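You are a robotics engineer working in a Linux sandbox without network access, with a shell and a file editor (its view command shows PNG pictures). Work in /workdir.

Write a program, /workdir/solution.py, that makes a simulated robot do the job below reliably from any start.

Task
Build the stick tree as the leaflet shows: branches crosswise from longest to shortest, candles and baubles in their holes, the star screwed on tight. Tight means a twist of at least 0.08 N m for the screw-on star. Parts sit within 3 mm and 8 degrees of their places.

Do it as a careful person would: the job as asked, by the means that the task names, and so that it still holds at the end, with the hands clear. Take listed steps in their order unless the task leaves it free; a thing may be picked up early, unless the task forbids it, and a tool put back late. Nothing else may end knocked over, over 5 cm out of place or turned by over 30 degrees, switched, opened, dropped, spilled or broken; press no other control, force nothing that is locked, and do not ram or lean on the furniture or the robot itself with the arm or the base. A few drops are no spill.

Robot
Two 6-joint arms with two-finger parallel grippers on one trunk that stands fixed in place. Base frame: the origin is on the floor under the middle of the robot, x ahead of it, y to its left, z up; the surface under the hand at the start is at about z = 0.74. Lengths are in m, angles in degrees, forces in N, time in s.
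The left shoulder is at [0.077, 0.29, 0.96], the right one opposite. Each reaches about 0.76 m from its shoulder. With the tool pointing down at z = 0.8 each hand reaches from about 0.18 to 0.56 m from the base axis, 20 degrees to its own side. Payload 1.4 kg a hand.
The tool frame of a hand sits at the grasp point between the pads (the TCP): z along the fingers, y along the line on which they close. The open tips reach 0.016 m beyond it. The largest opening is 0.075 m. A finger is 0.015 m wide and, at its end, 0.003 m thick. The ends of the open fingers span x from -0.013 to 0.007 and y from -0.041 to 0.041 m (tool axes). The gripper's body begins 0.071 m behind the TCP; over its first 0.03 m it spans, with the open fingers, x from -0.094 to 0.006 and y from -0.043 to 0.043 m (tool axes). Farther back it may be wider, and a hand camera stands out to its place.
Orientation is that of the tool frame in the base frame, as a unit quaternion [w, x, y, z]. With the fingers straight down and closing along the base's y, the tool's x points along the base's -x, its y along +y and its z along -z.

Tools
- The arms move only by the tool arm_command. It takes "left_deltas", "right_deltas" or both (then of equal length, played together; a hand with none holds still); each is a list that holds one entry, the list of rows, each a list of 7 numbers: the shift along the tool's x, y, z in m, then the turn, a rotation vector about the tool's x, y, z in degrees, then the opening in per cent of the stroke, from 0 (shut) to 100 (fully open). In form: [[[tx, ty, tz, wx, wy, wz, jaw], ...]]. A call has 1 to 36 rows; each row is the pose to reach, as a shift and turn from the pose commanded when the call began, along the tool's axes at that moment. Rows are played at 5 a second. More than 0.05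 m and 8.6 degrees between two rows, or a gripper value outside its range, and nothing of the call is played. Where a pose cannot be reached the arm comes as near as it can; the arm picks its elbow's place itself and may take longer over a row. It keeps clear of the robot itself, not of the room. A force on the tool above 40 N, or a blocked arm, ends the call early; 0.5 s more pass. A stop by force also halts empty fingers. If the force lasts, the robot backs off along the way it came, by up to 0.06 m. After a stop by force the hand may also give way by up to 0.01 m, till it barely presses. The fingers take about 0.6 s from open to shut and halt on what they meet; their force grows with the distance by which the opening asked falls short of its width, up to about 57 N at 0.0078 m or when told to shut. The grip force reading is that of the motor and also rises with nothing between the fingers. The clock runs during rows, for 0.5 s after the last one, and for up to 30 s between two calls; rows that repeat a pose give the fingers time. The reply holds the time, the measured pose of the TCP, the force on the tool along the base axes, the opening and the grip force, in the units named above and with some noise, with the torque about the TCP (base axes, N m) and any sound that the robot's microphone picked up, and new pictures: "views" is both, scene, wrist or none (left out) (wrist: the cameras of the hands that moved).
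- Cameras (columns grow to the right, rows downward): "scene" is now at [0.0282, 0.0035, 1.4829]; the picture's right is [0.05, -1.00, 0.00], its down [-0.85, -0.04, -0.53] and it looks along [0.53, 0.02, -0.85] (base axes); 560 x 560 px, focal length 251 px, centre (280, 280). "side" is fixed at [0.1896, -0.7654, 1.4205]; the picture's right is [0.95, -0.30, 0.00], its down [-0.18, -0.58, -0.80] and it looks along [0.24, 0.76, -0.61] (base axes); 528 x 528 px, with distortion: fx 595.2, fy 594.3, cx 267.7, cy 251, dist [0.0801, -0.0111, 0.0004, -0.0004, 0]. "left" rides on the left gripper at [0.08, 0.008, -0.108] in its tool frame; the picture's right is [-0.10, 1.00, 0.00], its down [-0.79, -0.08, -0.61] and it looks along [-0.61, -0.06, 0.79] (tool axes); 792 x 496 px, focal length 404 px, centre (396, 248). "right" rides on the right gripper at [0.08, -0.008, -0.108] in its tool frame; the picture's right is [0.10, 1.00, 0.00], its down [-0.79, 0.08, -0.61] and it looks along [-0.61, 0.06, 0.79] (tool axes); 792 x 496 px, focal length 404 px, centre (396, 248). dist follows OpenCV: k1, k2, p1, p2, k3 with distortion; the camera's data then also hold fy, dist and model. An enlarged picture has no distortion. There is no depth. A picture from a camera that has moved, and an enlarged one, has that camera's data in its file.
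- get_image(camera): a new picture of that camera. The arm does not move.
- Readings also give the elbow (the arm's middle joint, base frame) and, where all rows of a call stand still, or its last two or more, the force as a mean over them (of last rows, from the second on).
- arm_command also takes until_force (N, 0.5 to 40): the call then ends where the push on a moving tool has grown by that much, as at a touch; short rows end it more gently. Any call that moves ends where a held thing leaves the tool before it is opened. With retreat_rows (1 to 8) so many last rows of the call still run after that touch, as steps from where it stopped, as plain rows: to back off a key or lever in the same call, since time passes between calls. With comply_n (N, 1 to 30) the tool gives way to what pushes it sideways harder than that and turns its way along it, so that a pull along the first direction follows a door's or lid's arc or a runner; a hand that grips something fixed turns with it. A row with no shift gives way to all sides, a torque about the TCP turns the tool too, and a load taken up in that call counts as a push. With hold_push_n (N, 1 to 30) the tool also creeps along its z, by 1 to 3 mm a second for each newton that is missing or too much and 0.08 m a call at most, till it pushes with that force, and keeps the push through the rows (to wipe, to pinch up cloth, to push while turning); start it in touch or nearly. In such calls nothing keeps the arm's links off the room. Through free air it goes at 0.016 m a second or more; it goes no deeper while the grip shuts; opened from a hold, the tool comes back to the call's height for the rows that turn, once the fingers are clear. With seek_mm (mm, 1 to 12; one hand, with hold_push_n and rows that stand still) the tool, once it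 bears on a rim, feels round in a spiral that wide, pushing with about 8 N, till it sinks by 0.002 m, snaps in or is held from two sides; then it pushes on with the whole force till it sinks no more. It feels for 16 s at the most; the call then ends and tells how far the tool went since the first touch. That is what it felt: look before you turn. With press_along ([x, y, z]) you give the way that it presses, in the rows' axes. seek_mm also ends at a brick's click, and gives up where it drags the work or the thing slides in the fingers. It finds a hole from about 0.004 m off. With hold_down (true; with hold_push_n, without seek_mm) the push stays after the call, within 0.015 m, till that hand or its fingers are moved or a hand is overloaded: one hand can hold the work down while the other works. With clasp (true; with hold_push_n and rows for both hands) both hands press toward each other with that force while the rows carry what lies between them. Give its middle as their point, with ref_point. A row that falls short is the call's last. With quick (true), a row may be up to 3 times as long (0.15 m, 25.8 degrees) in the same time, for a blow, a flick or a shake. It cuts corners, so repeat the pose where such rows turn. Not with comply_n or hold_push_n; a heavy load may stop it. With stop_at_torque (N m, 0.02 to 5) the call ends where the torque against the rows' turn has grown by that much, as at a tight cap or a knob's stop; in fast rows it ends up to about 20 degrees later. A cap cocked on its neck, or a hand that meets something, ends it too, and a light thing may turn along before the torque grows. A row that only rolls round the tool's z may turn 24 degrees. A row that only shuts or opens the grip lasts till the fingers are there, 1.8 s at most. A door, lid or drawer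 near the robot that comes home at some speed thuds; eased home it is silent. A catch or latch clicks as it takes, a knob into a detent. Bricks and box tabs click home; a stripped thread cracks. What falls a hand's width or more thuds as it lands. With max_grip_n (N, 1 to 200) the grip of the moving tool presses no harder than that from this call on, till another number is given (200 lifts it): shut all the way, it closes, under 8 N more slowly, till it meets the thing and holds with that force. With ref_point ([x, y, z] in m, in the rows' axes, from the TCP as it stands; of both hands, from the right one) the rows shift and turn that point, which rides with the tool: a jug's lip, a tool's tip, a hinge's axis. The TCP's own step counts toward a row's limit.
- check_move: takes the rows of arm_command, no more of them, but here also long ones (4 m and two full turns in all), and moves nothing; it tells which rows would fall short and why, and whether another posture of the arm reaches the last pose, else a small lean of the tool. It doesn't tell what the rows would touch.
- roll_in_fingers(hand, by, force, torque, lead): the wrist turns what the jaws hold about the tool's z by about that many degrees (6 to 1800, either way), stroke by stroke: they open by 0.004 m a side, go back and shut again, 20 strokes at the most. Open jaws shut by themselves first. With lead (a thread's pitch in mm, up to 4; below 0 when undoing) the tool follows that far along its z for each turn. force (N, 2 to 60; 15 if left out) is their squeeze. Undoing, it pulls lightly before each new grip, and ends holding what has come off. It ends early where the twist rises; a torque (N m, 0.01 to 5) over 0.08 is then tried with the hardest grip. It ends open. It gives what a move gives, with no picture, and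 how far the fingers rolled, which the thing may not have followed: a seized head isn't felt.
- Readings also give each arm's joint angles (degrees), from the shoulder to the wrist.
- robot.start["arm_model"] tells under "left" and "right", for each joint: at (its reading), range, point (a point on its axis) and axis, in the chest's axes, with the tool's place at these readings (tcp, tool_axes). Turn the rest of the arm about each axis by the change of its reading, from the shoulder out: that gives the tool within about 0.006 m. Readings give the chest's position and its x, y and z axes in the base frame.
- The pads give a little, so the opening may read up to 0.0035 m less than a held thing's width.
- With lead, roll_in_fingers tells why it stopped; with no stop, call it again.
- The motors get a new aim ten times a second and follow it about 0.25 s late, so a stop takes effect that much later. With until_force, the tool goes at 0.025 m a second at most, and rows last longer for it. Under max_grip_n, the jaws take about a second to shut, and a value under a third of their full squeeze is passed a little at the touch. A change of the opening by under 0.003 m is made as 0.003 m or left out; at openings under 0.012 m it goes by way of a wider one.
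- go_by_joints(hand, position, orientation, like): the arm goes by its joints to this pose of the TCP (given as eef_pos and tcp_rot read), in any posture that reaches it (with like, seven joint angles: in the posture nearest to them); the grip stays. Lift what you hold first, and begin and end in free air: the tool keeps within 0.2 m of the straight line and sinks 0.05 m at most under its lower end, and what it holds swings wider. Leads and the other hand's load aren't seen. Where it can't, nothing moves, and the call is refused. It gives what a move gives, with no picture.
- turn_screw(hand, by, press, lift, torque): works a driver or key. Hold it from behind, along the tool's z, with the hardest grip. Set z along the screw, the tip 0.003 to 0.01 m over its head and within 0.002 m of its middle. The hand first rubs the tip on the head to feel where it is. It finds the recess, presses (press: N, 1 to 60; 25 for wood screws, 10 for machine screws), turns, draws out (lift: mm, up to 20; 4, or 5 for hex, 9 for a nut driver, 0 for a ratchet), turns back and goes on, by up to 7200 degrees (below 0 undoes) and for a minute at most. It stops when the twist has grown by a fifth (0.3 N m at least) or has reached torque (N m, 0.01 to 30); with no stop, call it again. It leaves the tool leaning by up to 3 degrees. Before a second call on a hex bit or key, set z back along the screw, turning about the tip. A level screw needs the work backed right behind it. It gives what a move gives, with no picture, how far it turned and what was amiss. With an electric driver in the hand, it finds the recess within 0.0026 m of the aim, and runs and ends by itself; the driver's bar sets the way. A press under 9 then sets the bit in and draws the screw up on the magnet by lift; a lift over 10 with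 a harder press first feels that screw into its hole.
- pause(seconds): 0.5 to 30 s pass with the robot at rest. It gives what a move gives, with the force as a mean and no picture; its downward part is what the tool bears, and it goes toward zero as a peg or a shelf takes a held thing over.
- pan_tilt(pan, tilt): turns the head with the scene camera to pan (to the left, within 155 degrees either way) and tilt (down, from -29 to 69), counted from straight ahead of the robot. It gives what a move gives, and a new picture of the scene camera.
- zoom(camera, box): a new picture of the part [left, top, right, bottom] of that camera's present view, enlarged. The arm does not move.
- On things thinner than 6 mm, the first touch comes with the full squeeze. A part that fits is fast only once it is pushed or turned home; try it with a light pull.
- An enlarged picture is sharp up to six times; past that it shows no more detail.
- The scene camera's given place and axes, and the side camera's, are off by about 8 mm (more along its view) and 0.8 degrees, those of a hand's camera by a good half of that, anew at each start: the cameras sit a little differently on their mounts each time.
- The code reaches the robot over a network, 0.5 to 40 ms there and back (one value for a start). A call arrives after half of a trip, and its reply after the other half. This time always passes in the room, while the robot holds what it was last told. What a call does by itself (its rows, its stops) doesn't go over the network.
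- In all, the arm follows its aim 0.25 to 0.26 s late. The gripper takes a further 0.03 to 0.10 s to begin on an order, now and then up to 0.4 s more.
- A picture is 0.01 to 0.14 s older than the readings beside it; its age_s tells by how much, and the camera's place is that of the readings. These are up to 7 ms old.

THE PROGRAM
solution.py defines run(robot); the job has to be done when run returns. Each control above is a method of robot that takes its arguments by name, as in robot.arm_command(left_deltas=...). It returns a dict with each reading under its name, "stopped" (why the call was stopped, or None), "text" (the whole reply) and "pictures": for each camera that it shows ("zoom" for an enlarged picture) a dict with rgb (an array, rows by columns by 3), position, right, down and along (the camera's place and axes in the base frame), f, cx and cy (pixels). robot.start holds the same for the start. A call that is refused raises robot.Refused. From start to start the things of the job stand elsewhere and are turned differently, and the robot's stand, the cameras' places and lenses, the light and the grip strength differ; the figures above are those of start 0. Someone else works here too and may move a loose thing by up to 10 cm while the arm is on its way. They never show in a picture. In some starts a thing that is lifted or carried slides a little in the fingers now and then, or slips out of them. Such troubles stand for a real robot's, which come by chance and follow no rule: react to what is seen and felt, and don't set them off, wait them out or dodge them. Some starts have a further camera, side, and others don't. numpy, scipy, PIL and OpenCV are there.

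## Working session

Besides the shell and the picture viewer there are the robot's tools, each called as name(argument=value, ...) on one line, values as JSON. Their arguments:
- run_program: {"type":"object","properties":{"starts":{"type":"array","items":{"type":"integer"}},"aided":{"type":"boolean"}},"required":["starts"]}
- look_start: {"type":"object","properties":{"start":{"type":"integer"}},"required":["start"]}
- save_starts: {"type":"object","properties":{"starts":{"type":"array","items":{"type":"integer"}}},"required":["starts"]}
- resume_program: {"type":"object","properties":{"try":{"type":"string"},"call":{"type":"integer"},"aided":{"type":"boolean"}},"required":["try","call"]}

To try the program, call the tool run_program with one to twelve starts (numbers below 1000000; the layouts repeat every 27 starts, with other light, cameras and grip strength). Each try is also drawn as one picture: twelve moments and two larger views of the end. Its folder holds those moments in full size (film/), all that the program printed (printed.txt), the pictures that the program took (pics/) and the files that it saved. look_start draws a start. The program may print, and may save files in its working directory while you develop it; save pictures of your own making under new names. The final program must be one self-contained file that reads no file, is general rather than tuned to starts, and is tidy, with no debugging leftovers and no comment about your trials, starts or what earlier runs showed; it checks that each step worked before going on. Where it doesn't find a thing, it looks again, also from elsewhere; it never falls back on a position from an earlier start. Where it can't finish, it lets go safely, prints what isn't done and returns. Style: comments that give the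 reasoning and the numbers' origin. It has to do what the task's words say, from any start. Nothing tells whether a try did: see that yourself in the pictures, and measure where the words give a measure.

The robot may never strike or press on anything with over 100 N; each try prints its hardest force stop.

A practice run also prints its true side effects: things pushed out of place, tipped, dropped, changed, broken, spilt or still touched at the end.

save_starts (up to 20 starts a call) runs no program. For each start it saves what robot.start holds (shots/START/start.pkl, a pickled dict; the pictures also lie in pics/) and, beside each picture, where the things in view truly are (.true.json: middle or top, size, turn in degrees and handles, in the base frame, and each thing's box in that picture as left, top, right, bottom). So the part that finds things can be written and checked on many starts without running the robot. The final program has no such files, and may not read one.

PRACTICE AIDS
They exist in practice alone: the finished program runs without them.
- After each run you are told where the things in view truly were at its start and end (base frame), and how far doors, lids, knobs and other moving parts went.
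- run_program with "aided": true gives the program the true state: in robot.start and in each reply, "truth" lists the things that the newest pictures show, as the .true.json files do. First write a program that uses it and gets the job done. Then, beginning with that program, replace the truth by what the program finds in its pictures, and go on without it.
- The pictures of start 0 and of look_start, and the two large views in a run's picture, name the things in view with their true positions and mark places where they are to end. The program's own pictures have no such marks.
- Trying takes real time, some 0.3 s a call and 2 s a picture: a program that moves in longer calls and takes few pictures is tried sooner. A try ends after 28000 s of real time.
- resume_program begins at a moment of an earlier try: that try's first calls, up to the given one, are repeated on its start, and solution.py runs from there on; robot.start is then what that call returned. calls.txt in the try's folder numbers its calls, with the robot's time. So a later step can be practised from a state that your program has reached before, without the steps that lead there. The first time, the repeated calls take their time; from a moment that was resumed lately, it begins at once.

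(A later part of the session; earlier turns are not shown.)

```bash
cd /workdir && cat src/job.py src/plan.py
```

```text
# ---------------------------------------------------------------- the job

TOUCHED = (0.002, 2)  # how far the play in the holes lets the parts of the tree shift
JUST_GRIPPED = ((0.002, 0.0005, 0.002), (1.5, 3, 1.5))  # in the tool's axes: the pads centre and align a part
LIFT = 0.045  # clears the rod's holder and all that lies on the table


class Seat:
    """A part's place in the tree: `local` in the frame of the part that carries it, reached from `depth` above."""

    def __init__(self, name, local, depth, on=None):
        self.name, self.local, self.depth, self.on, self.thing = name, local, depth, on, None

    def pose(self, foot):
        return (foot if self.on is None else self.on.pose(foot) if self.on.thing is None else self.on.thing.T) @ self.local


def leaflet():
    """The seats in the leaflet's order."""
    rod = Seat("rod", pose(None, (0, 0, SOCKET_TOP - SOCKET_DEPTH)), SOCKET_DEPTH)
    branches = []
    for level in range(len(BRANCH_LENGTHS)):
        under = SOCKET_DEPTH + level * BRANCH_HEIGHT
        branches.append(Seat(f"branch {level + 1}", pose(rot_z(0 if level % 2 else 90), (0, 0, under + BRANCH_HEIGHT / 2)),
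                             ROD_LENGTH - under, rod))
    ornaments = [Seat(ORNAMENT_ON[level], pose(None, (end * (BRANCH_LENGTHS[level] / 2 - HOLE_FROM_END), 0,
                                                      BRANCH_HEIGHT / 2 - STEM_LENGTH)), STEM_LENGTH, branches[level])
                 for level in (1, 0, 5, 4) for end in (1, -1)]
    return [rod, *branches, *ornaments, Seat("star", pose(None, (0, 0, ROD_NECK)), ROD_LENGTH - ROD_NECK, rod)]


def facing(T, like):
    """The turn of T by a multiple of 90 degrees about its z that comes nearest to the pose `like`."""
    return pose(rot_z(90 * round(heading(T[:3, :3].T @ like[:3, 0]) / 90)))


class Job(Scout):

    def __init__(self, robot):
        super().__init__(robot)
        self.seats = leaflet()

    def solids(self, but=(), more=()):
        """For each hand, what it has to keep off while the other is parked."""
        things = self.bench.things(but) + self.bench.room + list(more)
        return {hand: Solids(things, self.other(arm).beads(self.other(arm).solve(PARKED[OTHER[hand]])))
                for hand, arm in self.arms.items()}

    def touched(self):
        for thing in self.bench.built:
            thing.doubt = TOUCHED

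    def spot_of(self, seat, solids):
        T = seat.pose(self.bench.foot)
        if seat.name in ("candle", "bauble"):
            return Spot(seat.name, [T @ pose(None, 0.007 * UP)], 0.015, solids, True)
        return Spot(seat.name, [T], seat.depth + 0.012, solids, True)

    def free_poses(self, thing):
        """Poses in which a part could rest on the board or the table, clear of other parts and of the tree to come."""
        bench = self.bench
        tree = [part(seat.name, seat.pose(bench.foot)) for seat in self.seats[1:3]]
        near = Solids([t for t in bench.things([thing]) if t.name != "board"] +
                      [Thing(t.shape, shifted(t.T, (0, 0, BOARD_TOP - t.p[2]))) for t in tree])
        R, height = resting(thing.name)
        for _ in range(3000):
            p = np.array([self.rng.uniform(0.24, 0.58), self.rng.uniform(-0.38, 0.38), 0])
            T = pose(rot_z(self.rng.uniform(0, 360)) @ R)
            T[:3, 3] = p + (bench.floor(p) + height) * UP - T[:3, :3] @ thing.shape.bounds[0] * (1, 1, 0)
            beads = moved_beads(T, thing.shape.beads)
            level = {bench.floor(b[:3] + d) for b in beads[::3] for d in 0.012 * np.array([(1, 1, 0), (-1, -1, 0)])}
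            x = apply(inv(bench.foot), beads[:, :3])[:, 0]
            if len(level) == 1 and -0.16 < x.min() and x.max() < 0.19 and near.gap(beads) > 0.025:
                yield T

    def shift_aside(self, thing, goal, more=()):
        """Lay a part down where it can be taken with a hold that serves at the spot `goal`."""
        arms = self.arms.values()
        solids, later = self.solids([thing]), self.solids([thing], more)
        here = Spot(thing.name, [thing.T], LIFT, solids)
        found = []
        for T in itertools.islice(self.free_poses(thing), 150):
            first = best_move(arms, here, Spot(thing.name, [T], LIFT, solids))
            second = first and best_move(arms, goal, Spot(thing.name, [T], LIFT, later), limit=8)
            if second:
                found.append((first[0] + second[0], *first[1:]))
                if len(found) == 4:
                    break
        if not found:
            raise Trouble(f"no way to bring the {thing.name} within reach")
        _, take, leave = min(found, key=lambda f: f[0])
        self.pick(thing, take)
        self.put_down(take.arm, leave)

    def pick(self, thing, reach):
        arm, hold = reach.arm, reach.hold
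        self.park(self.other(arm))
        thing.T, thing.doubt = reach.T, FOUND
        self.travel(arm, arm.solve(stand_off(thing.T @ hold.T)), reach.opening)
        for length in (0.018, 0.005):
            self.look([arm])
            DEV.say('pick', thing.name, 'score %.2f seen %d' % (thing.score, thing.seen), 'moved %.4f %.1f' % gap(thing.T, reach.T))
            self.line(arm, stand_off(thing.T @ hold.T, length), 0.008)
        miss = self.settle(arm, thing.T @ hold.T, (0, 0, 0.008), away=unit(UP - (thing.T @ hold.T)[:3, 2]))
        DEV.say('at grip', (miss * 1000).round(1), 'opening', arm.opening, 'asked', arm.jaw)
        self.look([arm])
        self.set_jaw(arm, hold.width + 0.002, hold.width - 0.002, 0, 0)
        DEV.say('gripped', arm.opening, hold.width)
        if not -0.005 < arm.opening - hold.width < 0.002:
            raise Trouble(f"the fingers missed the {thing.name}")
        self.bench.loose.remove(thing)
        arm.held, arm.grip, arm.grip_doubt = thing, inv(arm.tool()) @ thing.T, doubt_matrix(JUST_GRIPPED)
        self.line(arm, shifted(arm.tool(), LIFT * UP), 0.007)
        self.look([arm])
        DEV.say('lifted %.2f' % thing.score, thing.seen, 'grip off', (difference(arm.grip, inv(hold.T)) * 1000).round(1))

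    def put_down(self, arm, reach):
        self.travel(arm, arm.solve(shifted(reach.T, LIFT * UP) @ inv(arm.grip)))
        self.look([arm])
        self.line(arm, shifted(reach.T, 0.006 * UP) @ inv(arm.grip), 0.008)
        self.line(arm, shifted(reach.T, -0.002 * UP) @ inv(arm.grip), 0.003, free=False)
        thing = self.let_go(arm, reach, self.bench.loose)
        self.look([arm])
        DEV.say('put down', thing.name, 'score %.2f' % thing.score, 'off %.4f %.1f' % gap(thing.T, reach.T))

    def line_up(self, arm, want, within, watchers, head_at=None):
        """Bring what a hand holds to the pose that the function `want` gives."""
        for attempt in range(7):
            self.look(watchers, head_at)
            miss = difference(want(), arm.held.T)
            DEV.say('line up', arm.held.name, 'score %.2f' % arm.held.score, (miss[:3] * 1000).round(2), np.degrees(miss[3:]).round(1))
            if (abs(miss[:3]) < within).all() and np.linalg.norm(miss[3:]) < 0.03:
                return
            goal = want() @ inv(arm.held.T) @ arm.tool()
            if np.linalg.norm(miss[:3]) > 0.005 or np.linalg.norm(miss[3:]) > 0.03:
                self.line(arm, goal, 0.006)
            self.settle(arm, goal, arm.grip[:3, 3], np.multiply(within, 0.6), 3)

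    def let_go(self, arm, reach, where):
        thing = arm.held
        self.set_jaw(arm, reach.hold.width - 0.002, reach.opening, reach.opening)
        thing.T, thing.doubt, arm.held = arm.tool() @ arm.grip, TOUCHED, None
        where.append(thing)
        self.line(arm, stand_off(arm.tool()), 0.008)
        return thing

    def watch(self, arm, reach, lift, points):
        """Bring the other hand's camera to where it sees the points from another side."""
        watcher = self.other(arm)
        tool = reach.T @ reach.hold.T
        swept = np.vstack([arm.beads(arm.solve(T), arm.carried(reach.opening)) for T in (tool, stand_off(tool), shifted(tool, lift * UP))])
        own = unit(np.mean(points, 0) - (arm.tool() @ arm.mount)[:3, 3])
        q = self.viewpoint(watcher, points, lambda sight: 0.2 * np.linalg.norm(cross(sight, own)) / (sight @ sight), swept)
        if q is None:
            return [arm]
        self.travel(watcher, q, FULL_OPENING)
        return [arm, watcher]

    def fetch(self, seat):
        """Pick up a part for a seat, in a hold that serves there. Returns the Reach at the seat."""
        for _ in range(3):
            things = [t for t in self.bench.loose if t.name == seat.name]
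            goal = self.spot_of(seat, self.solids(things))
            moves = [(best_move(self.arms.values(), goal, Spot(t.name, [t.T], LIFT, self.solids([t]))), t) for t in things]
            if any(move for move, _ in moves):
                (cost, place, take), thing = min((m for m in moves if m[0]), key=lambda m: m[0][0])
                DEV.say('fetch', seat.name, take.arm.hand, 'cost %.1f' % cost, 'play', take.play, place.play)
                self.pick(thing, take)
                return place
            self.shift_aside(things[0], goal)

    def thread_on(self, seat, place):
        """Lower the rod into its socket, or a branch over the rod."""
        arm, foot = place.arm, self.bench.foot
        turn = facing(seat.pose(foot), place.T)

        def over(height):
            return seat.pose(foot) @ pose(None, height * UP) @ turn

        self.travel(arm, arm.solve(over(seat.depth + 0.012) @ inv(arm.grip)))
        if seat.name == "rod":
            eyes = self.watch(arm, place, seat.depth, [over(seat.depth + h)[:3, 3] for h in (0.002, 0.02, 0.04)]), None
        else:
            eyes = [arm], over(seat.depth)[:3, 3]
        self.line_up(arm, lambda: over(seat.depth + 0.006), (0.001, 0.001, 0.003), *eyes)
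        first = max(0.0, seat.depth - 0.024)
        for height in [first, *np.linspace(first, -0.002, 2 + int(first / 0.06))[1:]]:
            goal = over(height) @ inv(arm.grip)
            self.line(arm, goal, 0.005 if height == first else 0.009, free=False)
            DEV.say('lowered to %.3f' % height, (difference(arm.tool(), goal) * 1000).round(1))
        seat.thing = self.let_go(arm, place, self.bench.built)
        seat.thing.T = seat.thing.T @ inv(turn)
        self.touched()
        self.look(*eyes)
        DEV.say('left', seat.name, '%.2f' % seat.thing.score, (difference(seat.thing.T, seat.pose(foot)) * 1000).round(1), 'rod', (difference(self.seats[0].thing.T, self.seats[0].pose(foot)) * 1000).round(1))
# ---------------------------------------------------------------- choosing how to hold a part

STAND_OFF = 0.045  # a hand comes in and leaves over this length


class Hold:
    """The tool's pose T in a part's frame: turned by R, with the part's point `at` at `contact` between the pads."""

    def __init__(self, R, at, contact, width, cost):
        self.T, self.width, self.cost = pose(R, np.subtract(at, R @ contact)), width, cost


def down_to(R, at, floor, up):
    """Where `at` lies between the pads when the fingertips are 3 mm above `floor`, measured along `up`."""
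    lowest = (FINGER[:, :3] * (1, 0, 1) @ (R.T @ up) - FINGER[:, 3]).min()
    return R.T @ up * (np.dot(at, up) - floor - 0.003 + lowest)


def all_holds(name):
    """The holds for a part. Fingers that lean by some 40 degrees reach both the table and the tree, and their
    camera sees the hole, so other leans cost more; those near 90 are for setting up a part that lies."""
    if name == "rod":
        for pitch, height in itertools.product((55, 65, 75, 85, 95, 110), (0.075, 0.1, 0.125)):
            for flip in (0, 180) if pitch > 80 else (0,):
                yield Hold(tool_axes(0, pitch) @ rot_z(flip), height * UP, (-0.002, 0, 0.004 if pitch < 70 else 0.011),
                           ROD_WIDTH, abs(pitch - 55) / 30 + 10 * height)
    elif name == "candle":
        for pitch, height in itertools.product((0, 15, 30, 40, 50, 60, 70, 80, 90, 110), (0.036, 0.045)):
            for flip in (0, 180) if pitch > 80 else (0,):
                deep = 0.007 if pitch < 60 and height < 0.04 else 0.012
                yield Hold(tool_axes(0, pitch) @ rot_z(flip), height * UP, (-0.002, 0, deep),
                           CANDLE_WIDTH, (abs(pitch - 40) / 25) ** 1.5 + 100 * (height - 0.036))
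    elif name == "bauble":
        for pitch, roll in itertools.product((0, 15, 30, 40, 50, 60, 70, 85, 100), (0, 20, -20, 40, -40)):
            for flip in (0, 180) if pitch > 65 and not roll else (0,):
                yield Hold(tool_axes(0, pitch) @ rot([0, 0, np.radians(roll + flip)]), BALL_CENTRE * UP,
                           (-0.0015, 0, 0.0105), 2 * BALL_RADIUS, (abs(pitch - 40) / 25) ** 1.5 + abs(roll) / 15)
    elif name == "star":
        tips = UP * (STAR_CENTRE + STAR_OUTER * math.sin(np.radians(18)))
        for pitch, flip in itertools.product((60, 70, 80, 90, 105, 120), (0, 180)):
            R = tool_axes(90, pitch) @ rot_z(flip)
            contact = down_to(R, tips, -SLEEVE_WIDTH / 2, np.array([0, -1.0, 0])) * (0, 0, 1) + (-0.002, 0, 0)
            yield Hold(R, tips, contact, 2 * STAR_OUTER * math.cos(np.radians(18)), abs(pitch - 75) / 30)
    else:
        end = SHAPES[name].length / 2
        for pitch, off in itertools.product((0, 15, 28, 35, 42, 50), (0, 0.012, 0.022, 0.035, 0.05, 0.062)):
            for roll, width, half in ((0, BRANCH_WIDTH, BRANCH_HEIGHT / 2), (90, BRANCH_HEIGHT, BRANCH_WIDTH / 2),
                                      (-90, BRANCH_HEIGHT, BRANCH_WIDTH / 2)) if off < end - 0.012 else ():
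                turn = rot([np.radians(roll), 0, 0])
                R, at = turn @ tool_axes(0, pitch), np.array([-off, 0, 0])
                contact = down_to(R, at, -half, turn[:, 2]) + R.T @ (0.006 * math.sin(np.radians(pitch)), 0, 0)
                yield Hold(R, at, contact, width, abs(pitch - 38) / 30 + 15 * abs(off - 0.03) + abs(roll) / 30)


@lru_cache(maxsize=None)
def holds(name):
    """The holds in which the part stays clear of the gripper's body, cheapest first."""
    body = PALM["left"], FINGER[FINGER[:, 2] < -0.04] * (1, 0, 1, 1)
    solids = Solids([part(name, np.eye(4))])
    return sorted((h for h in all_holds(name) if solids.gap(moved_beads(h.T, np.vstack(body))) > 0.008),
                  key=lambda h: h.cost)


@lru_cache(maxsize=None)
def twins(name, seated=False):
    """The turns that leave a part as it is. A star that is being seated may face any way."""
    step = 90 if name == "rod" else 5 if name == "candle" and seated else 15 if name in ("candle", "bauble") or seated and name == "star" else 180
    return [pose(rot_z(a)) for a in range(0, 360, step)]


def stand_off(tool, length=STAND_OFF):
    return shifted(tool, length * unit(UP - tool[:3, 2]))


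class Reach:
    """An arm at a part: the part's pose, how far each finger stands off it when open, and what that costs."""

    def __init__(self, arm, hold, T, play, cost):
        self.arm, self.hold, self.T, self.play, self.cost = arm, hold, T, play, cost

    @property
    def opening(self):
        return min(FULL_OPENING, self.hold.width + 2 * max(self.play, 0.0018))  # the least step of the jaws is 3 mm


def tightness(solids, beads, tool):
    """Below 1 where there is room: the fingertips need 1.3 mm, and what is farther from them more, up to 10 mm."""
    need = np.minimum(0.0008 + 0.035 * np.linalg.norm(beads[:, :3] - tool[:3, 3], axis=1), 0.01)
    return float((need / np.maximum(solids.gaps(beads), 1e-6)).max())


class Spot:
    """Where a hand is to take or leave a part: at one of `poses`, and held `lift` higher on the way."""

    def __init__(self, name, poses, lift, solids, seated=False):
        self.name, self.lift, self.solids, self.known = name, lift, solids, {}
        self.poses = [(T @ turn, i) for i, T in enumerate(poses) for turn in twins(name, seated)
                      if solids["left"].gap(moved_beads(shifted(T @ turn, lift * UP), SHAPES[name].beads)) > 0.001]

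    def reach(self, arm, hold):
        if (arm, hold) not in self.known:
            self.known[arm, hold] = self.cheapest(arm, hold)
        return self.known[arm, hold]

    def cheapest(self, arm, hold):
        """The best way for an arm to come here with a hold and to leave again, or None. Later poses cost more."""
        options, solids, best = [], self.solids[arm.hand], None
        for T, rank in self.poses:
            tool = T @ hold.T
            qs = [arm.solve(tool) if tool[2, 2] < 0.2 else None]
            if arm.room(qs[0]) > 3:
                qs += [arm.solve(stand_off(tool)), arm.solve(shifted(tool, self.lift * UP))]
                room = min(map(arm.room, qs))
                # With the wrist bent far to a side two joints nearly line up, and small moves need large turns.
                if room > 3:
                    options.append((6 / room + 0.3 / math.cos(qs[0][4]) ** 2 + 0.5 * rank, T, tool, qs))
        for cost, T, tool, qs in sorted(options, key=lambda o: o[0]):
            whole = None
            for play in (0.0006, 0.002, 0.004, 0.008):
                carried = hand_beads(arm.hand, min(FULL_OPENING, hold.width + 2 * play))
                tight = tightness(solids, moved_beads(tool, carried), tool)
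                if tight > 1 or best and cost + 0.25 + 3 * max(tight, whole or 0) ** 2 > best.cost - 0.1:
                    break
                whole = whole or max(tightness(solids, arm.beads(q, carried), arm.tool(q))
                                     for q in qs + [(qs[0] + qs[1]) / 2, (qs[0] + qs[2]) / 2])
                total = cost + 0.002 / max(play, 0.001) + 3 * max(tight, whole) ** 2
                if whole < 1 and (best is None or total < best.cost):
                    best = Reach(arm, hold, T, play, total)
        return best


def best_move(arms, *spots, limit=12.0):
    """The cheapest arm and hold that serve at all the spots: its cost and a Reach for each spot, or None."""
    best = None
    for hold, arm in itertools.product(holds(spots[0].name), arms):
        cost, found = hold.cost, []
        for spot in spots:
            # No spot costs less than 0.7, which saves trying most holds.
            reach = spot.reach(arm, hold) if cost + 0.7 * (len(spots) - len(found)) < limit else None
            if reach is None:
                break
            found.append(reach)
            cost += reach.cost
        if len(found) == len(spots) and cost < limit:
            best, limit = (cost, *found), cost
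    return best
```

```bash
cd /workdir && cat src/rig.py src/parts.py
```

```text
# ---------------------------------------------------------------- moving and looking


class Trouble(Exception):
    """A step did not go as it was planned."""


def in_axes(R, covariance):
    """A covariance of shift and turn, turned by R."""
    M = np.kron(np.eye(2), R)
    return M @ doubt_matrix(covariance) @ M.T


class Rig:
    """The robot, with what is known of its arms and of the table."""

    def __init__(self, robot):
        self.robot = robot
        self.arms = {hand: Arm(hand, robot.start) for hand in HANDS}
        self.rng = np.random.default_rng(1)
        self.bench = self.head = self.head_lens = None

    def other(self, arm):
        return self.arms[OTHER[arm.hand]]

    def note(self, reply, moved=None, path=()):
        for arm in self.arms.values():
            if arm.hand + "_eef_pos" in reply:
                arm.moved(list(path) if arm is moved else [], read_angles(reply, arm.hand))
                arm.opening = max(0.0, reply[arm.hand + "_gripper_width"])
        return reply

    def anchor(self, arm, aim):
        """Rows count from the commanded pose, which only this call sets outright."""
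        T = forward(arm.hand, np.clip(aim, JOINT_LOW + 0.01, JOINT_HIGH - 0.01))
        x, y, z, w = Rotation.from_matrix(T[:3, :3]).as_quat().tolist()
        self.note(self.robot.go_by_joints(hand=arm.hand, position=T[:3, 3].tolist(), orientation=[w, x, y, z]))
        arm.aim = inverse(arm.hand, T)

    def play(self, arm, aims, jaw=None, **options):
        """Command these motor angles, a row each."""
        arm.jaw = arm.jaw if jaw is None else min(jaw, FULL_OPENING)
        rows, last = [], arm.aim
        for aim in aims:
            aim = np.clip(aim, JOINT_LOW + 0.003, JOINT_HIGH - 0.003)
            far, turn = gap(forward(arm.hand, last), forward(arm.hand, aim))
            n = 1 + int(max(far / 0.047, turn / 8.0))  # under the limits for a row
            rows += [last + (aim - last) * (i + 1) / n for i in range(n)]
            last = aim
        for chunk in (rows[i:i + 36] for i in range(0, len(rows), 36)):
            back, deltas, path = inv(forward(arm.hand, arm.aim)), [], [arm.read]
            down, up = (arm.lead(going, chunk[-1]) for going in (-1, 1))
            for aim in chunk:
                D = back @ forward(arm.hand, aim)
                deltas.append([*D[:3, 3].tolist(), *np.degrees(rotvec(D[:3, :3])).tolist(), 100 * arm.jaw / FULL_OPENING])
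                path.append(np.clip(path[-1], aim - up, aim - down))
            reply = self.robot.arm_command(**{arm.hand + "_deltas": [deltas]}, **options)
            # Over a long way the rows tell best how a joint came to rest; over a short one the readings do.
            path = np.where(np.ptp(path, axis=0) > 0.02, np.array(path) - path[-1] + read_angles(reply, arm.hand), arm.read)
            self.note(reply, arm, path)
            arm.aim = chunk[-1]
            if reply["stopped"] or "out of reach" in reply["text"]:
                if "commanded pose is now the measured one" in reply["text"]:
                    arm.aim = arm.read.copy()
                else:
                    self.anchor(arm, arm.read)
                raise Trouble(reply["stopped"] or f"the {arm.hand} arm fell short")
        return reply

    def glide(self, arm, path, free=True, **options):
        """Follow true joint angles, a row each, with the command leading each joint by its lag. The wrist is slow
        and needs two more rows at the end. A move that is `free` of all touch shows how large the lags are."""
        start = turning = arm.q
        going, aims, steps = np.zeros(6), [], np.diff([start] + path, axis=0)
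        for q, step in zip(path, steps):
            way = np.sign(q - turning) * (abs(q - turning) > 0.002)
            going = np.where(way != 0, way, going)
            turning = np.where((q - turning) * going > 0, q, turning)
            aims.append(arm.motors(q) - arm.model[LASH] * np.where(going != 0, going, arm.lash) + arm.lead(going, q, step))
        reply = self.play(arm, aims + 2 * aims[-1:], **options)
        if free:
            # A joint that had hardly any way to go at the end may not have moved at all.
            run_up = ((path[-1] - np.array([start] + path)) * going).max(0)
            going = going * (run_up > 1.5 * np.sqrt(np.diag(arm.scatter(arm.q))))
            arm.lash = np.where(going != 0, going, arm.lash)
            DEV.log.note('lag', hand=arm.hand, going=going, q=arm.q, lag=arm.aim - arm.read, told=arm.lead(going, arm.q, steps[-1]), way=abs(arm.q - start).max(), last=steps[-1], held=arm.held and arm.held.name, load=arm.lead(going, arm.q) - arm.lag_terms(going, arm.q, 0.0) @ arm.lag)
            arm.learn_lag(going, abs(arm.q - start).max(), steps[-1])
        return reply

    def obstacles(self, arm, but=()):
        return Solids(self.bench.things(but) + self.bench.room, self.other(arm).beads())

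    def travel(self, arm, goal, jaw=None):
        """Go through free air to true joint angles, the slower the closer things are."""
        solids = Solids(self.bench.things() + self.bench.room + [self.bench.carpet], self.other(arm).beads())
        carried = arm.carried(None if jaw is None else max(jaw, arm.opening))
        way = None
        unsure = math.sqrt(np.trace(arm.camera().doubt[:3, :3]))
        for margin in (0.022 + unsure, 0.01 + unsure):
            way = way or find_way(arm.q, goal, lambda q: arm.beads(q, carried), arm.room, solids, margin, self.rng)
        if way is None:
            raise Trouble(f"no free way for the {arm.hand} arm")
        path, step = [], 0.008
        for a, b in zip(way, way[1:]):
            s = 0.0
            while s < 1:
                beads = arm.beads(a + s * (b - a), carried)
                rate = max(100 * np.linalg.norm(arm.beads(a + (s + 0.01) * (b - a), carried) - beads, axis=1).max(), 1e-6)
                step = min(0.045, step + 0.015, 0.006 + 0.6 * max(solids.gap(beads), 0), 0.01 + 0.5 * (1 - s) * rate)
                s = min(1.0, s + step / rate)
                path.append(a + s * (b - a))
        self.glide(arm, path, jaw=jaw)
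        DEV.say('travel', arm.hand, len(path), 'rows, miss', (difference(arm.tool(), arm.tool(goal))[:3] * 1000).round(1), np.degrees(arm.q - goal).round(2), arm.held and arm.held.name)

    def line(self, arm, T, step=0.01, **options):
        """Take the tool straight to a pose."""
        start = arm.tool()
        far, turn = gap(start, T)
        n = 1 + int(max(far, turn / 400) / step)
        path = [arm.solve(blend(start, T, (i + 1) / n)) for i in range(n)]
        if min(arm.room(q) for q in path) < -1:
            raise Trouble(f"a straight way is out of the {arm.hand} arm's reach")
        return self.glide(arm, path, **options)

    def run_up(self, arm, q, away=UP):
        """A small step back from joint angles q, toward `away`, from which every joint has a way to go.

        Each command lands with a scatter that the joints share. It cancels at the tool only if all of them
        move; with one of them stuck, the others put the tool some millimetres off."""
        J = jacobian(arm.hand, q)
        steps = np.random.default_rng(0).normal(size=(3000, 6)) * (1, 1, 1, 2, 2, 2) + (*away, 0, 0, 0)
        backs = steps @ np.linalg.pinv(J, 0.01).T
        backs *= (2.2 * np.sqrt(np.diag(arm.scatter(q))) / abs(backs)).max(1, keepdims=True)
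        steps = backs @ J.T
        along = np.maximum(steps[:, :3] @ away, 0.001)
        aside = np.linalg.norm(steps[:, :3] - along[:, None] * away, axis=1)
        return backs[np.argmin(aside + 0.25 * along + 0.05 * np.linalg.norm(steps[:, 3:], axis=1))]

    def settle(self, arm, T, point=(0, 0, 0), within=(0.001, 0.001, 0.001), tries=6, away=UP):
        """Bring a point of the tool to where it is at pose T, by the readings, in as many short run-ups as
        it takes. Returns what is still missing."""
        q = arm.solve(T)
        if arm.room(q) < -1:
            raise Trouble(f"a pose is out of the {arm.hand} arm's reach")
        back = q + self.run_up(arm, q, away)
        for attempt in range(tries + 1):
            miss = apply(T, point) - apply(arm.tool(), point)
            DEV.say('   settle', (miss * 1000).round(1), 'back', (difference(arm.tool(back), T)[:3] * 1000).round(1) if not attempt else '')
            if attempt == tries or (abs(miss) < within).all() and gap(T, arm.tool())[1] < 1.2:
                return miss
            self.glide(arm, [back, back, q])

    def set_jaw(self, arm, *openings, **options):
        """Take the jaws through these openings, a row each."""
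        rows = [[0, 0, 0, 0, 0, 0, 100 * min(1.0, max(0.0, opening / FULL_OPENING))] for opening in openings]
        arm.jaw = rows[-1][6] / 100 * FULL_OPENING
        return self.note(self.robot.arm_command(**{arm.hand + "_deltas": [rows]}, **options))

    def covers(self, cameras=None):
        return [Cover(arm.beads(carried=arm.carried(held=False)), 0.002, (cameras or {}).get(arm.hand))
                for arm in self.arms.values()]

    def hand_picture(self, arm):
        picture = self.robot.get_image(camera=arm.hand)["pictures"][arm.hand]
        arm.moved([], nearest_angles(arm.hand, told_pose(picture) @ inv(arm.told_mount), arm.read))
        return picture

    def head_view(self, points, size=None):
        """An enlarged picture from the head that holds the points, stitched from several if need be."""
        f, centre, width = self.head_lens
        local = apply(inv(self.head.T), points)
        uv = centre + f * local[:, :2] / local[:, 2:]
        size = size or int(np.clip(np.ptp(uv, axis=0).max(), width / 6 + 1, width))
        edges = []
        for low, high in zip(np.clip(uv.min(0), 0, width), np.clip(uv.max(0), 0, width)):
            n = max(1, int(np.ceil((high - low - 12) / (size - 10))))
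            starts = np.linspace(low, high - size, n) if n > 1 else np.array([(low + high - size) / 2])
            edges.append(np.clip(starts, 0, width - size).astype(int).tolist())
        pictures = [self.robot.zoom(camera="scene", box=[x, y, x + size, y + size])["pictures"]["zoom"]
                    for x, y in itertools.product(*edges)]
        return View(stitched(pictures), self.head)

    def look(self, arms, head_at=None, pictures=None):
        """Fit all that the hands' cameras show, and the head's around `head_at`: the arms' models, the parts and
        what is held are brought up to date. Each part gets `seen`, its count of edge points, and `score`."""
        pictures = pictures or [self.hand_picture(arm) for arm in arms]
        cameras = {hand: arm.camera() for hand, arm in self.arms.items()}
        views = [View(picture, cameras[arm.hand]) for arm, picture in zip(arms, pictures)]
        if head_at is not None:
            views.append(self.head_view(head_at + 0.1 * np.array([(0, -1, 0.3), (0, 1, -1)])))
        holders = [arm for arm in self.arms.values() if arm.held]
        for arm in holders:
            tool = arm.tool()
            arm.held.T, arm.held.carrier = tool @ arm.grip, cameras[arm.hand]
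            arm.held.doubt = in_axes(tool[:3, :3], arm.grip_doubt)
        things = self.bench.things() + [arm.held for arm in holders]
        before = [t.T for t in things]
        pairs = [(view, t) for view in views for t in things if view.shows(t)]
        unsure = max(leeway(view, self.bench.fixed[0]) for view in views) > 0.008
        traces = fit(pairs, things + self.covers(cameras) + self.bench.room[1:], None, (5, 4, 2, 1.2) if unsure else (3, 1.8, 1.2))
        trusted = all(agreement([t for t in traces if t.view is view]) > 0.45 for view in views[:len(arms)])
        for thing, T in zip(things, before):
            own = [t for t in traces if t.thing is thing]
            thing.seen, thing.score = sum(t.n for t in own), agreement(own)
            thing.share = thing.seen / max(1, sum(t.expected for t in own))
            if thing.carrier is None and thing.doubt is not None:
                if trusted and thing.score > 0.4:
                    thing.doubt = thing.covariance + doubt_matrix(DRIFT)
                else:
                    thing.T = T
        for arm in holders:
            held, tool = arm.held, cameras[arm.hand].T @ inv(arm.mount)
            if held.score > 0.4:
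                arm.grip = inv(tool) @ held.T
                arm.grip_doubt = in_axes(tool[:3, :3].T, held.covariance) + doubt_matrix(DRIFT)
            held.carrier = None
        for arm in arms if trusted else ():
            if hasattr(cameras[arm.hand], "covariance"):
                arm.learn(cameras[arm.hand])
        DEV.look(self, views, traces)
        return trusted
# ---------------------------------------------------------------- the kit
# Sizes are measured from enlarged pictures of the parts. Each part's z is its upright direction.

BRANCH_LENGTHS = (0.250, 0.225, 0.200, 0.175, 0.150, 0.125, 0.100, 0.075)
BRANCH_WIDTH, BRANCH_HEIGHT, SQUARE_HOLE = 0.028, 0.020, 0.013
ORNAMENT_ON = {0: "candle", 1: "candle", 4: "bauble", 5: "bauble"}  # by the branch's level, as on the leaflet
ROUND_HOLE, HOLE_FROM_END = 0.00655, 0.011
SOCKET_TOP, SOCKET_DEPTH, BOARD_HEIGHT = 0.060, 0.040, 0.009
ROD_WIDTH, ROD_SHAFT, ROD_NECK, ROD_LENGTH = 0.012, 0.198, 0.202, 0.212
STEM_WIDTH, STEM_LENGTH = 0.006, 0.013
CANDLE_WIDTH, CANDLE_TOP, FLAME_TOP = 0.013, 0.0485, 0.064
BALL_RADIUS, BALL_CENTRE = 0.0095, 0.0217
STAR_OUTER, STAR_INNER, STAR_THICKNESS, STAR_CENTRE, SLEEVE_WIDTH = 0.030, 0.0135, 0.012, 0.034, 0.015
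RACK_HEIGHT, RACK_HOLES = 0.0147, (-0.0825, -0.0275, 0.0275, 0.0825)


def foot_shape():
    s = Shape().prism(oblong(0.114), 0, 0.020, "red", radius=0.003, low_weight=0.3)
    s.prism(oblong(0.0378), 0.020, SOCKET_TOP, "brown", low="seam", radius=0.0003)
    s.hole(oblong(0.0131), SOCKET_TOP, "brown")
    return s.box((0.114, 0.114), 0, 0.020).box((0.0378, 0.0378), 0.020, SOCKET_TOP)


def block_shape(x, y, height, holes=()):
    s = Shape().prism(oblong(x, y), 0, height, "brown", low_weight=0.3).box((x, y), 0, height)
    for at in holes:
        s.hole(circle(ROUND_HOLE, (0, at)), height, "brown")
    return s


def rod_shape():
    s = Shape().prism(oblong(ROD_WIDTH), 0.002, ROD_SHAFT, "wood")
    s.prism(oblong(0.75 * ROD_WIDTH), 0, 0.002, "any", taper=1 / 0.75, high=None)
    s.prism(oblong(ROD_WIDTH), ROD_SHAFT, ROD_NECK, "wood", taper=0.75, low=None)
    s.prism(circle(0.006), ROD_NECK, ROD_LENGTH - 0.0013, "brass", smooth=True, low=None, high=None)
    s.prism(circle(0.006), ROD_LENGTH - 0.0013, ROD_LENGTH, "brass", taper=0.6, smooth=True, low=None)
    return s.box((ROD_WIDTH, ROD_WIDTH), 0, ROD_NECK).post(0.006, ROD_NECK, ROD_LENGTH)


def branch_shape(level):
    length = BRANCH_LENGTHS[level]
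    s = Shape().prism(oblong(length, BRANCH_WIDTH), -BRANCH_HEIGHT / 2, BRANCH_HEIGHT / 2, "green", radius=0.0004,
                      end_weight=3)  # only the ends tell the branches apart
    for up in (1, -1):
        s.hole(oblong(SQUARE_HOLE), up * BRANCH_HEIGHT / 2, "green", up, weight=3)
    for end in (-1, 1) if level in ORNAMENT_ON else ():
        s.hole(circle(ROUND_HOLE, (end * (length / 2 - HOLE_FROM_END), 0)), BRANCH_HEIGHT / 2, "green")
    s.length = length
    return s.box((length, BRANCH_WIDTH), -BRANCH_HEIGHT / 2, BRANCH_HEIGHT / 2)


def stem_shape():
    return Shape().prism(circle(STEM_WIDTH), 0, STEM_LENGTH, "wood", smooth=True, high=None).post(STEM_WIDTH, 0, STEM_LENGTH)


def candle_shape():
    s = stem_shape().prism(circle(CANDLE_WIDTH), STEM_LENGTH, CANDLE_TOP, "white", smooth=True)
    s.prism(circle(0.0045), CANDLE_TOP, 0.054, "flame", taper=1.5, smooth=True, low=None, high=None)
    s.prism(circle(0.0068), 0.054, FLAME_TOP, "flame", taper=0.25, smooth=True, low=None, high=None)
    return s.post(CANDLE_WIDTH, STEM_LENGTH, CANDLE_TOP).post(0.007, CANDLE_TOP, FLAME_TOP)


def bauble_shape():
    s = stem_shape().ball((0, 0, BALL_CENTRE), BALL_RADIUS, "red")
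    return s.post(2 * BALL_RADIUS, BALL_CENTRE - BALL_RADIUS, BALL_CENTRE + BALL_RADIUS)


def star_shape():
    """The star stands in its x-z plane, on the mouth of its sleeve."""
    angle = np.radians(90 + 36 * np.arange(10))
    outline = np.column_stack([np.cos(angle), np.sin(angle)]) * np.tile([STAR_OUTER, STAR_INNER], 5)[:, None]
    frame, half = pose(rot([np.pi / 2, 0, 0]), (0, 0, STAR_CENTRE)), STAR_THICKNESS / 2
    s = Shape().prism(outline, -half, half, "yellow", convex=False, frame=frame)
    for i in range(0, 10, 2):
        s.lump(apply(frame, [(*outline[j % 10], z) for j in (i - 1, i, i + 1, i + 5) for z in (-half, half)]))
        arm = frame @ pose(rot_z(np.degrees(angle[i])))
        s.box((0.018, 0.014), -half, half, (0.009, 0), arm).box((0.011, 0.006), -half, half, (0.0235, 0), arm)
    s.prism(circle(SLEEVE_WIDTH), 0, 0.020, "brass", smooth=True, high=None)
    return s.post(SLEEVE_WIDTH, 0, 0.024)


SHAPES = {"foot": foot_shape(), "rod": rod_shape(), "candle": candle_shape(), "bauble": bauble_shape(), "star": star_shape()}
SHAPES.update({f"branch {i + 1}": branch_shape(i) for i in range(len(BRANCH_LENGTHS))})

# How far a fit may move a part (m along, degrees about the base axes): one that was just found, one that
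# stands in a hole, and one that was measured before.
FOUND = ((0.01, 0.01, 0.004), (6, 6, 10))
SEATED = ((0.001, 0.001, 0.0005), (1, 1, 2))
NUDGED = (0.001, 1)
TOUCHED = ((0.002, 0.002, 0.001), (1.5, 1.5, 2.5))  # the play in the holes lets the parts of the tree shift so far
DRIFT = (0.0003, 0.3)  # added after each look, so that old pictures fade
SLID = ((0.002, 0.002, 0.0001), (0.02, 0.02, 1.5))  # the foot, once the tree has been touched


def part(name, T, doubt=FOUND):
    return Thing(SHAPES[name], T, doubt, name)


LYING = rot([0, np.pi / 2, 0])  # lays a part's upright direction along x


def resting(name):
    """A turn in which a part rests on a level top, and how high its origin is then."""
    return {"rod": (LYING, ROD_WIDTH / 2), "candle": (LYING, CANDLE_WIDTH / 2), "bauble": (np.eye(3), 0.0),
            "star": (LYING @ rot_z(90), SLEEVE_WIDTH / 2)}.get(name, (np.eye(3), BRANCH_HEIGHT / 2))


def fixtures(frame):
    """The rod's holder, the racks and the board, in the frame of the place where the foot is set out."""
    def at(x, y):
        return frame @ pose(None, (x, y, 0))

    rack = block_shape(0.027, 0.205, RACK_HEIGHT, RACK_HOLES)
    board = Shape().prism(oblong(0.319, 0.800), -BOARD_HEIGHT, 0, "wood", low=None).box((0.319, 0.800), -0.03, 0)
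    return [Thing(block_shape(0.032, 0.036, 0.0297), at(0.125, 0.075), name="holder"),
            Thing(rack, at(0.1233, 0.2477), name="rack"), Thing(rack, at(0.1233, -0.2477), name="rack"),
            Thing(board, at(-0.0105, 0), name="board")]


def surroundings(frame):
    """What the arms have to keep off besides the kit: the table, the peg, the leaflet, the tray and the walls."""
    s = Shape().box((1.2, 3.0), -0.3, -BOARD_HEIGHT, (0.385, 0)).post(0.006, -0.003, 0.009, (0.123, -0.075))
    s.box((0.25, 0.46), 0, 0.12, (0.39, 0.197)).box((0.2, 0.46), 0, 0.28, (0.43, 0.197))
    s.box((0.13, 0.11), -0.02, 0.02, (0.25, -0.185))
    s.box((0.2, 3.0), 0, 1.0, (0.57, 0)).box((3.0, 0.2), -0.5, 1.0, (0, 0.75))
    return Thing(s, frame, name="room")


def robot_stand():
    """The plate that the arms stand on, and the post of the head."""
    s = Shape().box((0.26, 0.86), 0.82, 0.895, (0.035, 0)).post(0.09, 0.85, 1.6).post(0.2, 1.4, 1.62, (0.02, 0))
    s.lump(list(itertools.product((-0.095, 0.168), (-0.43, 0.43), (0.82, 0.895))))
    return Thing(s, np.eye(4), name="stand")
```

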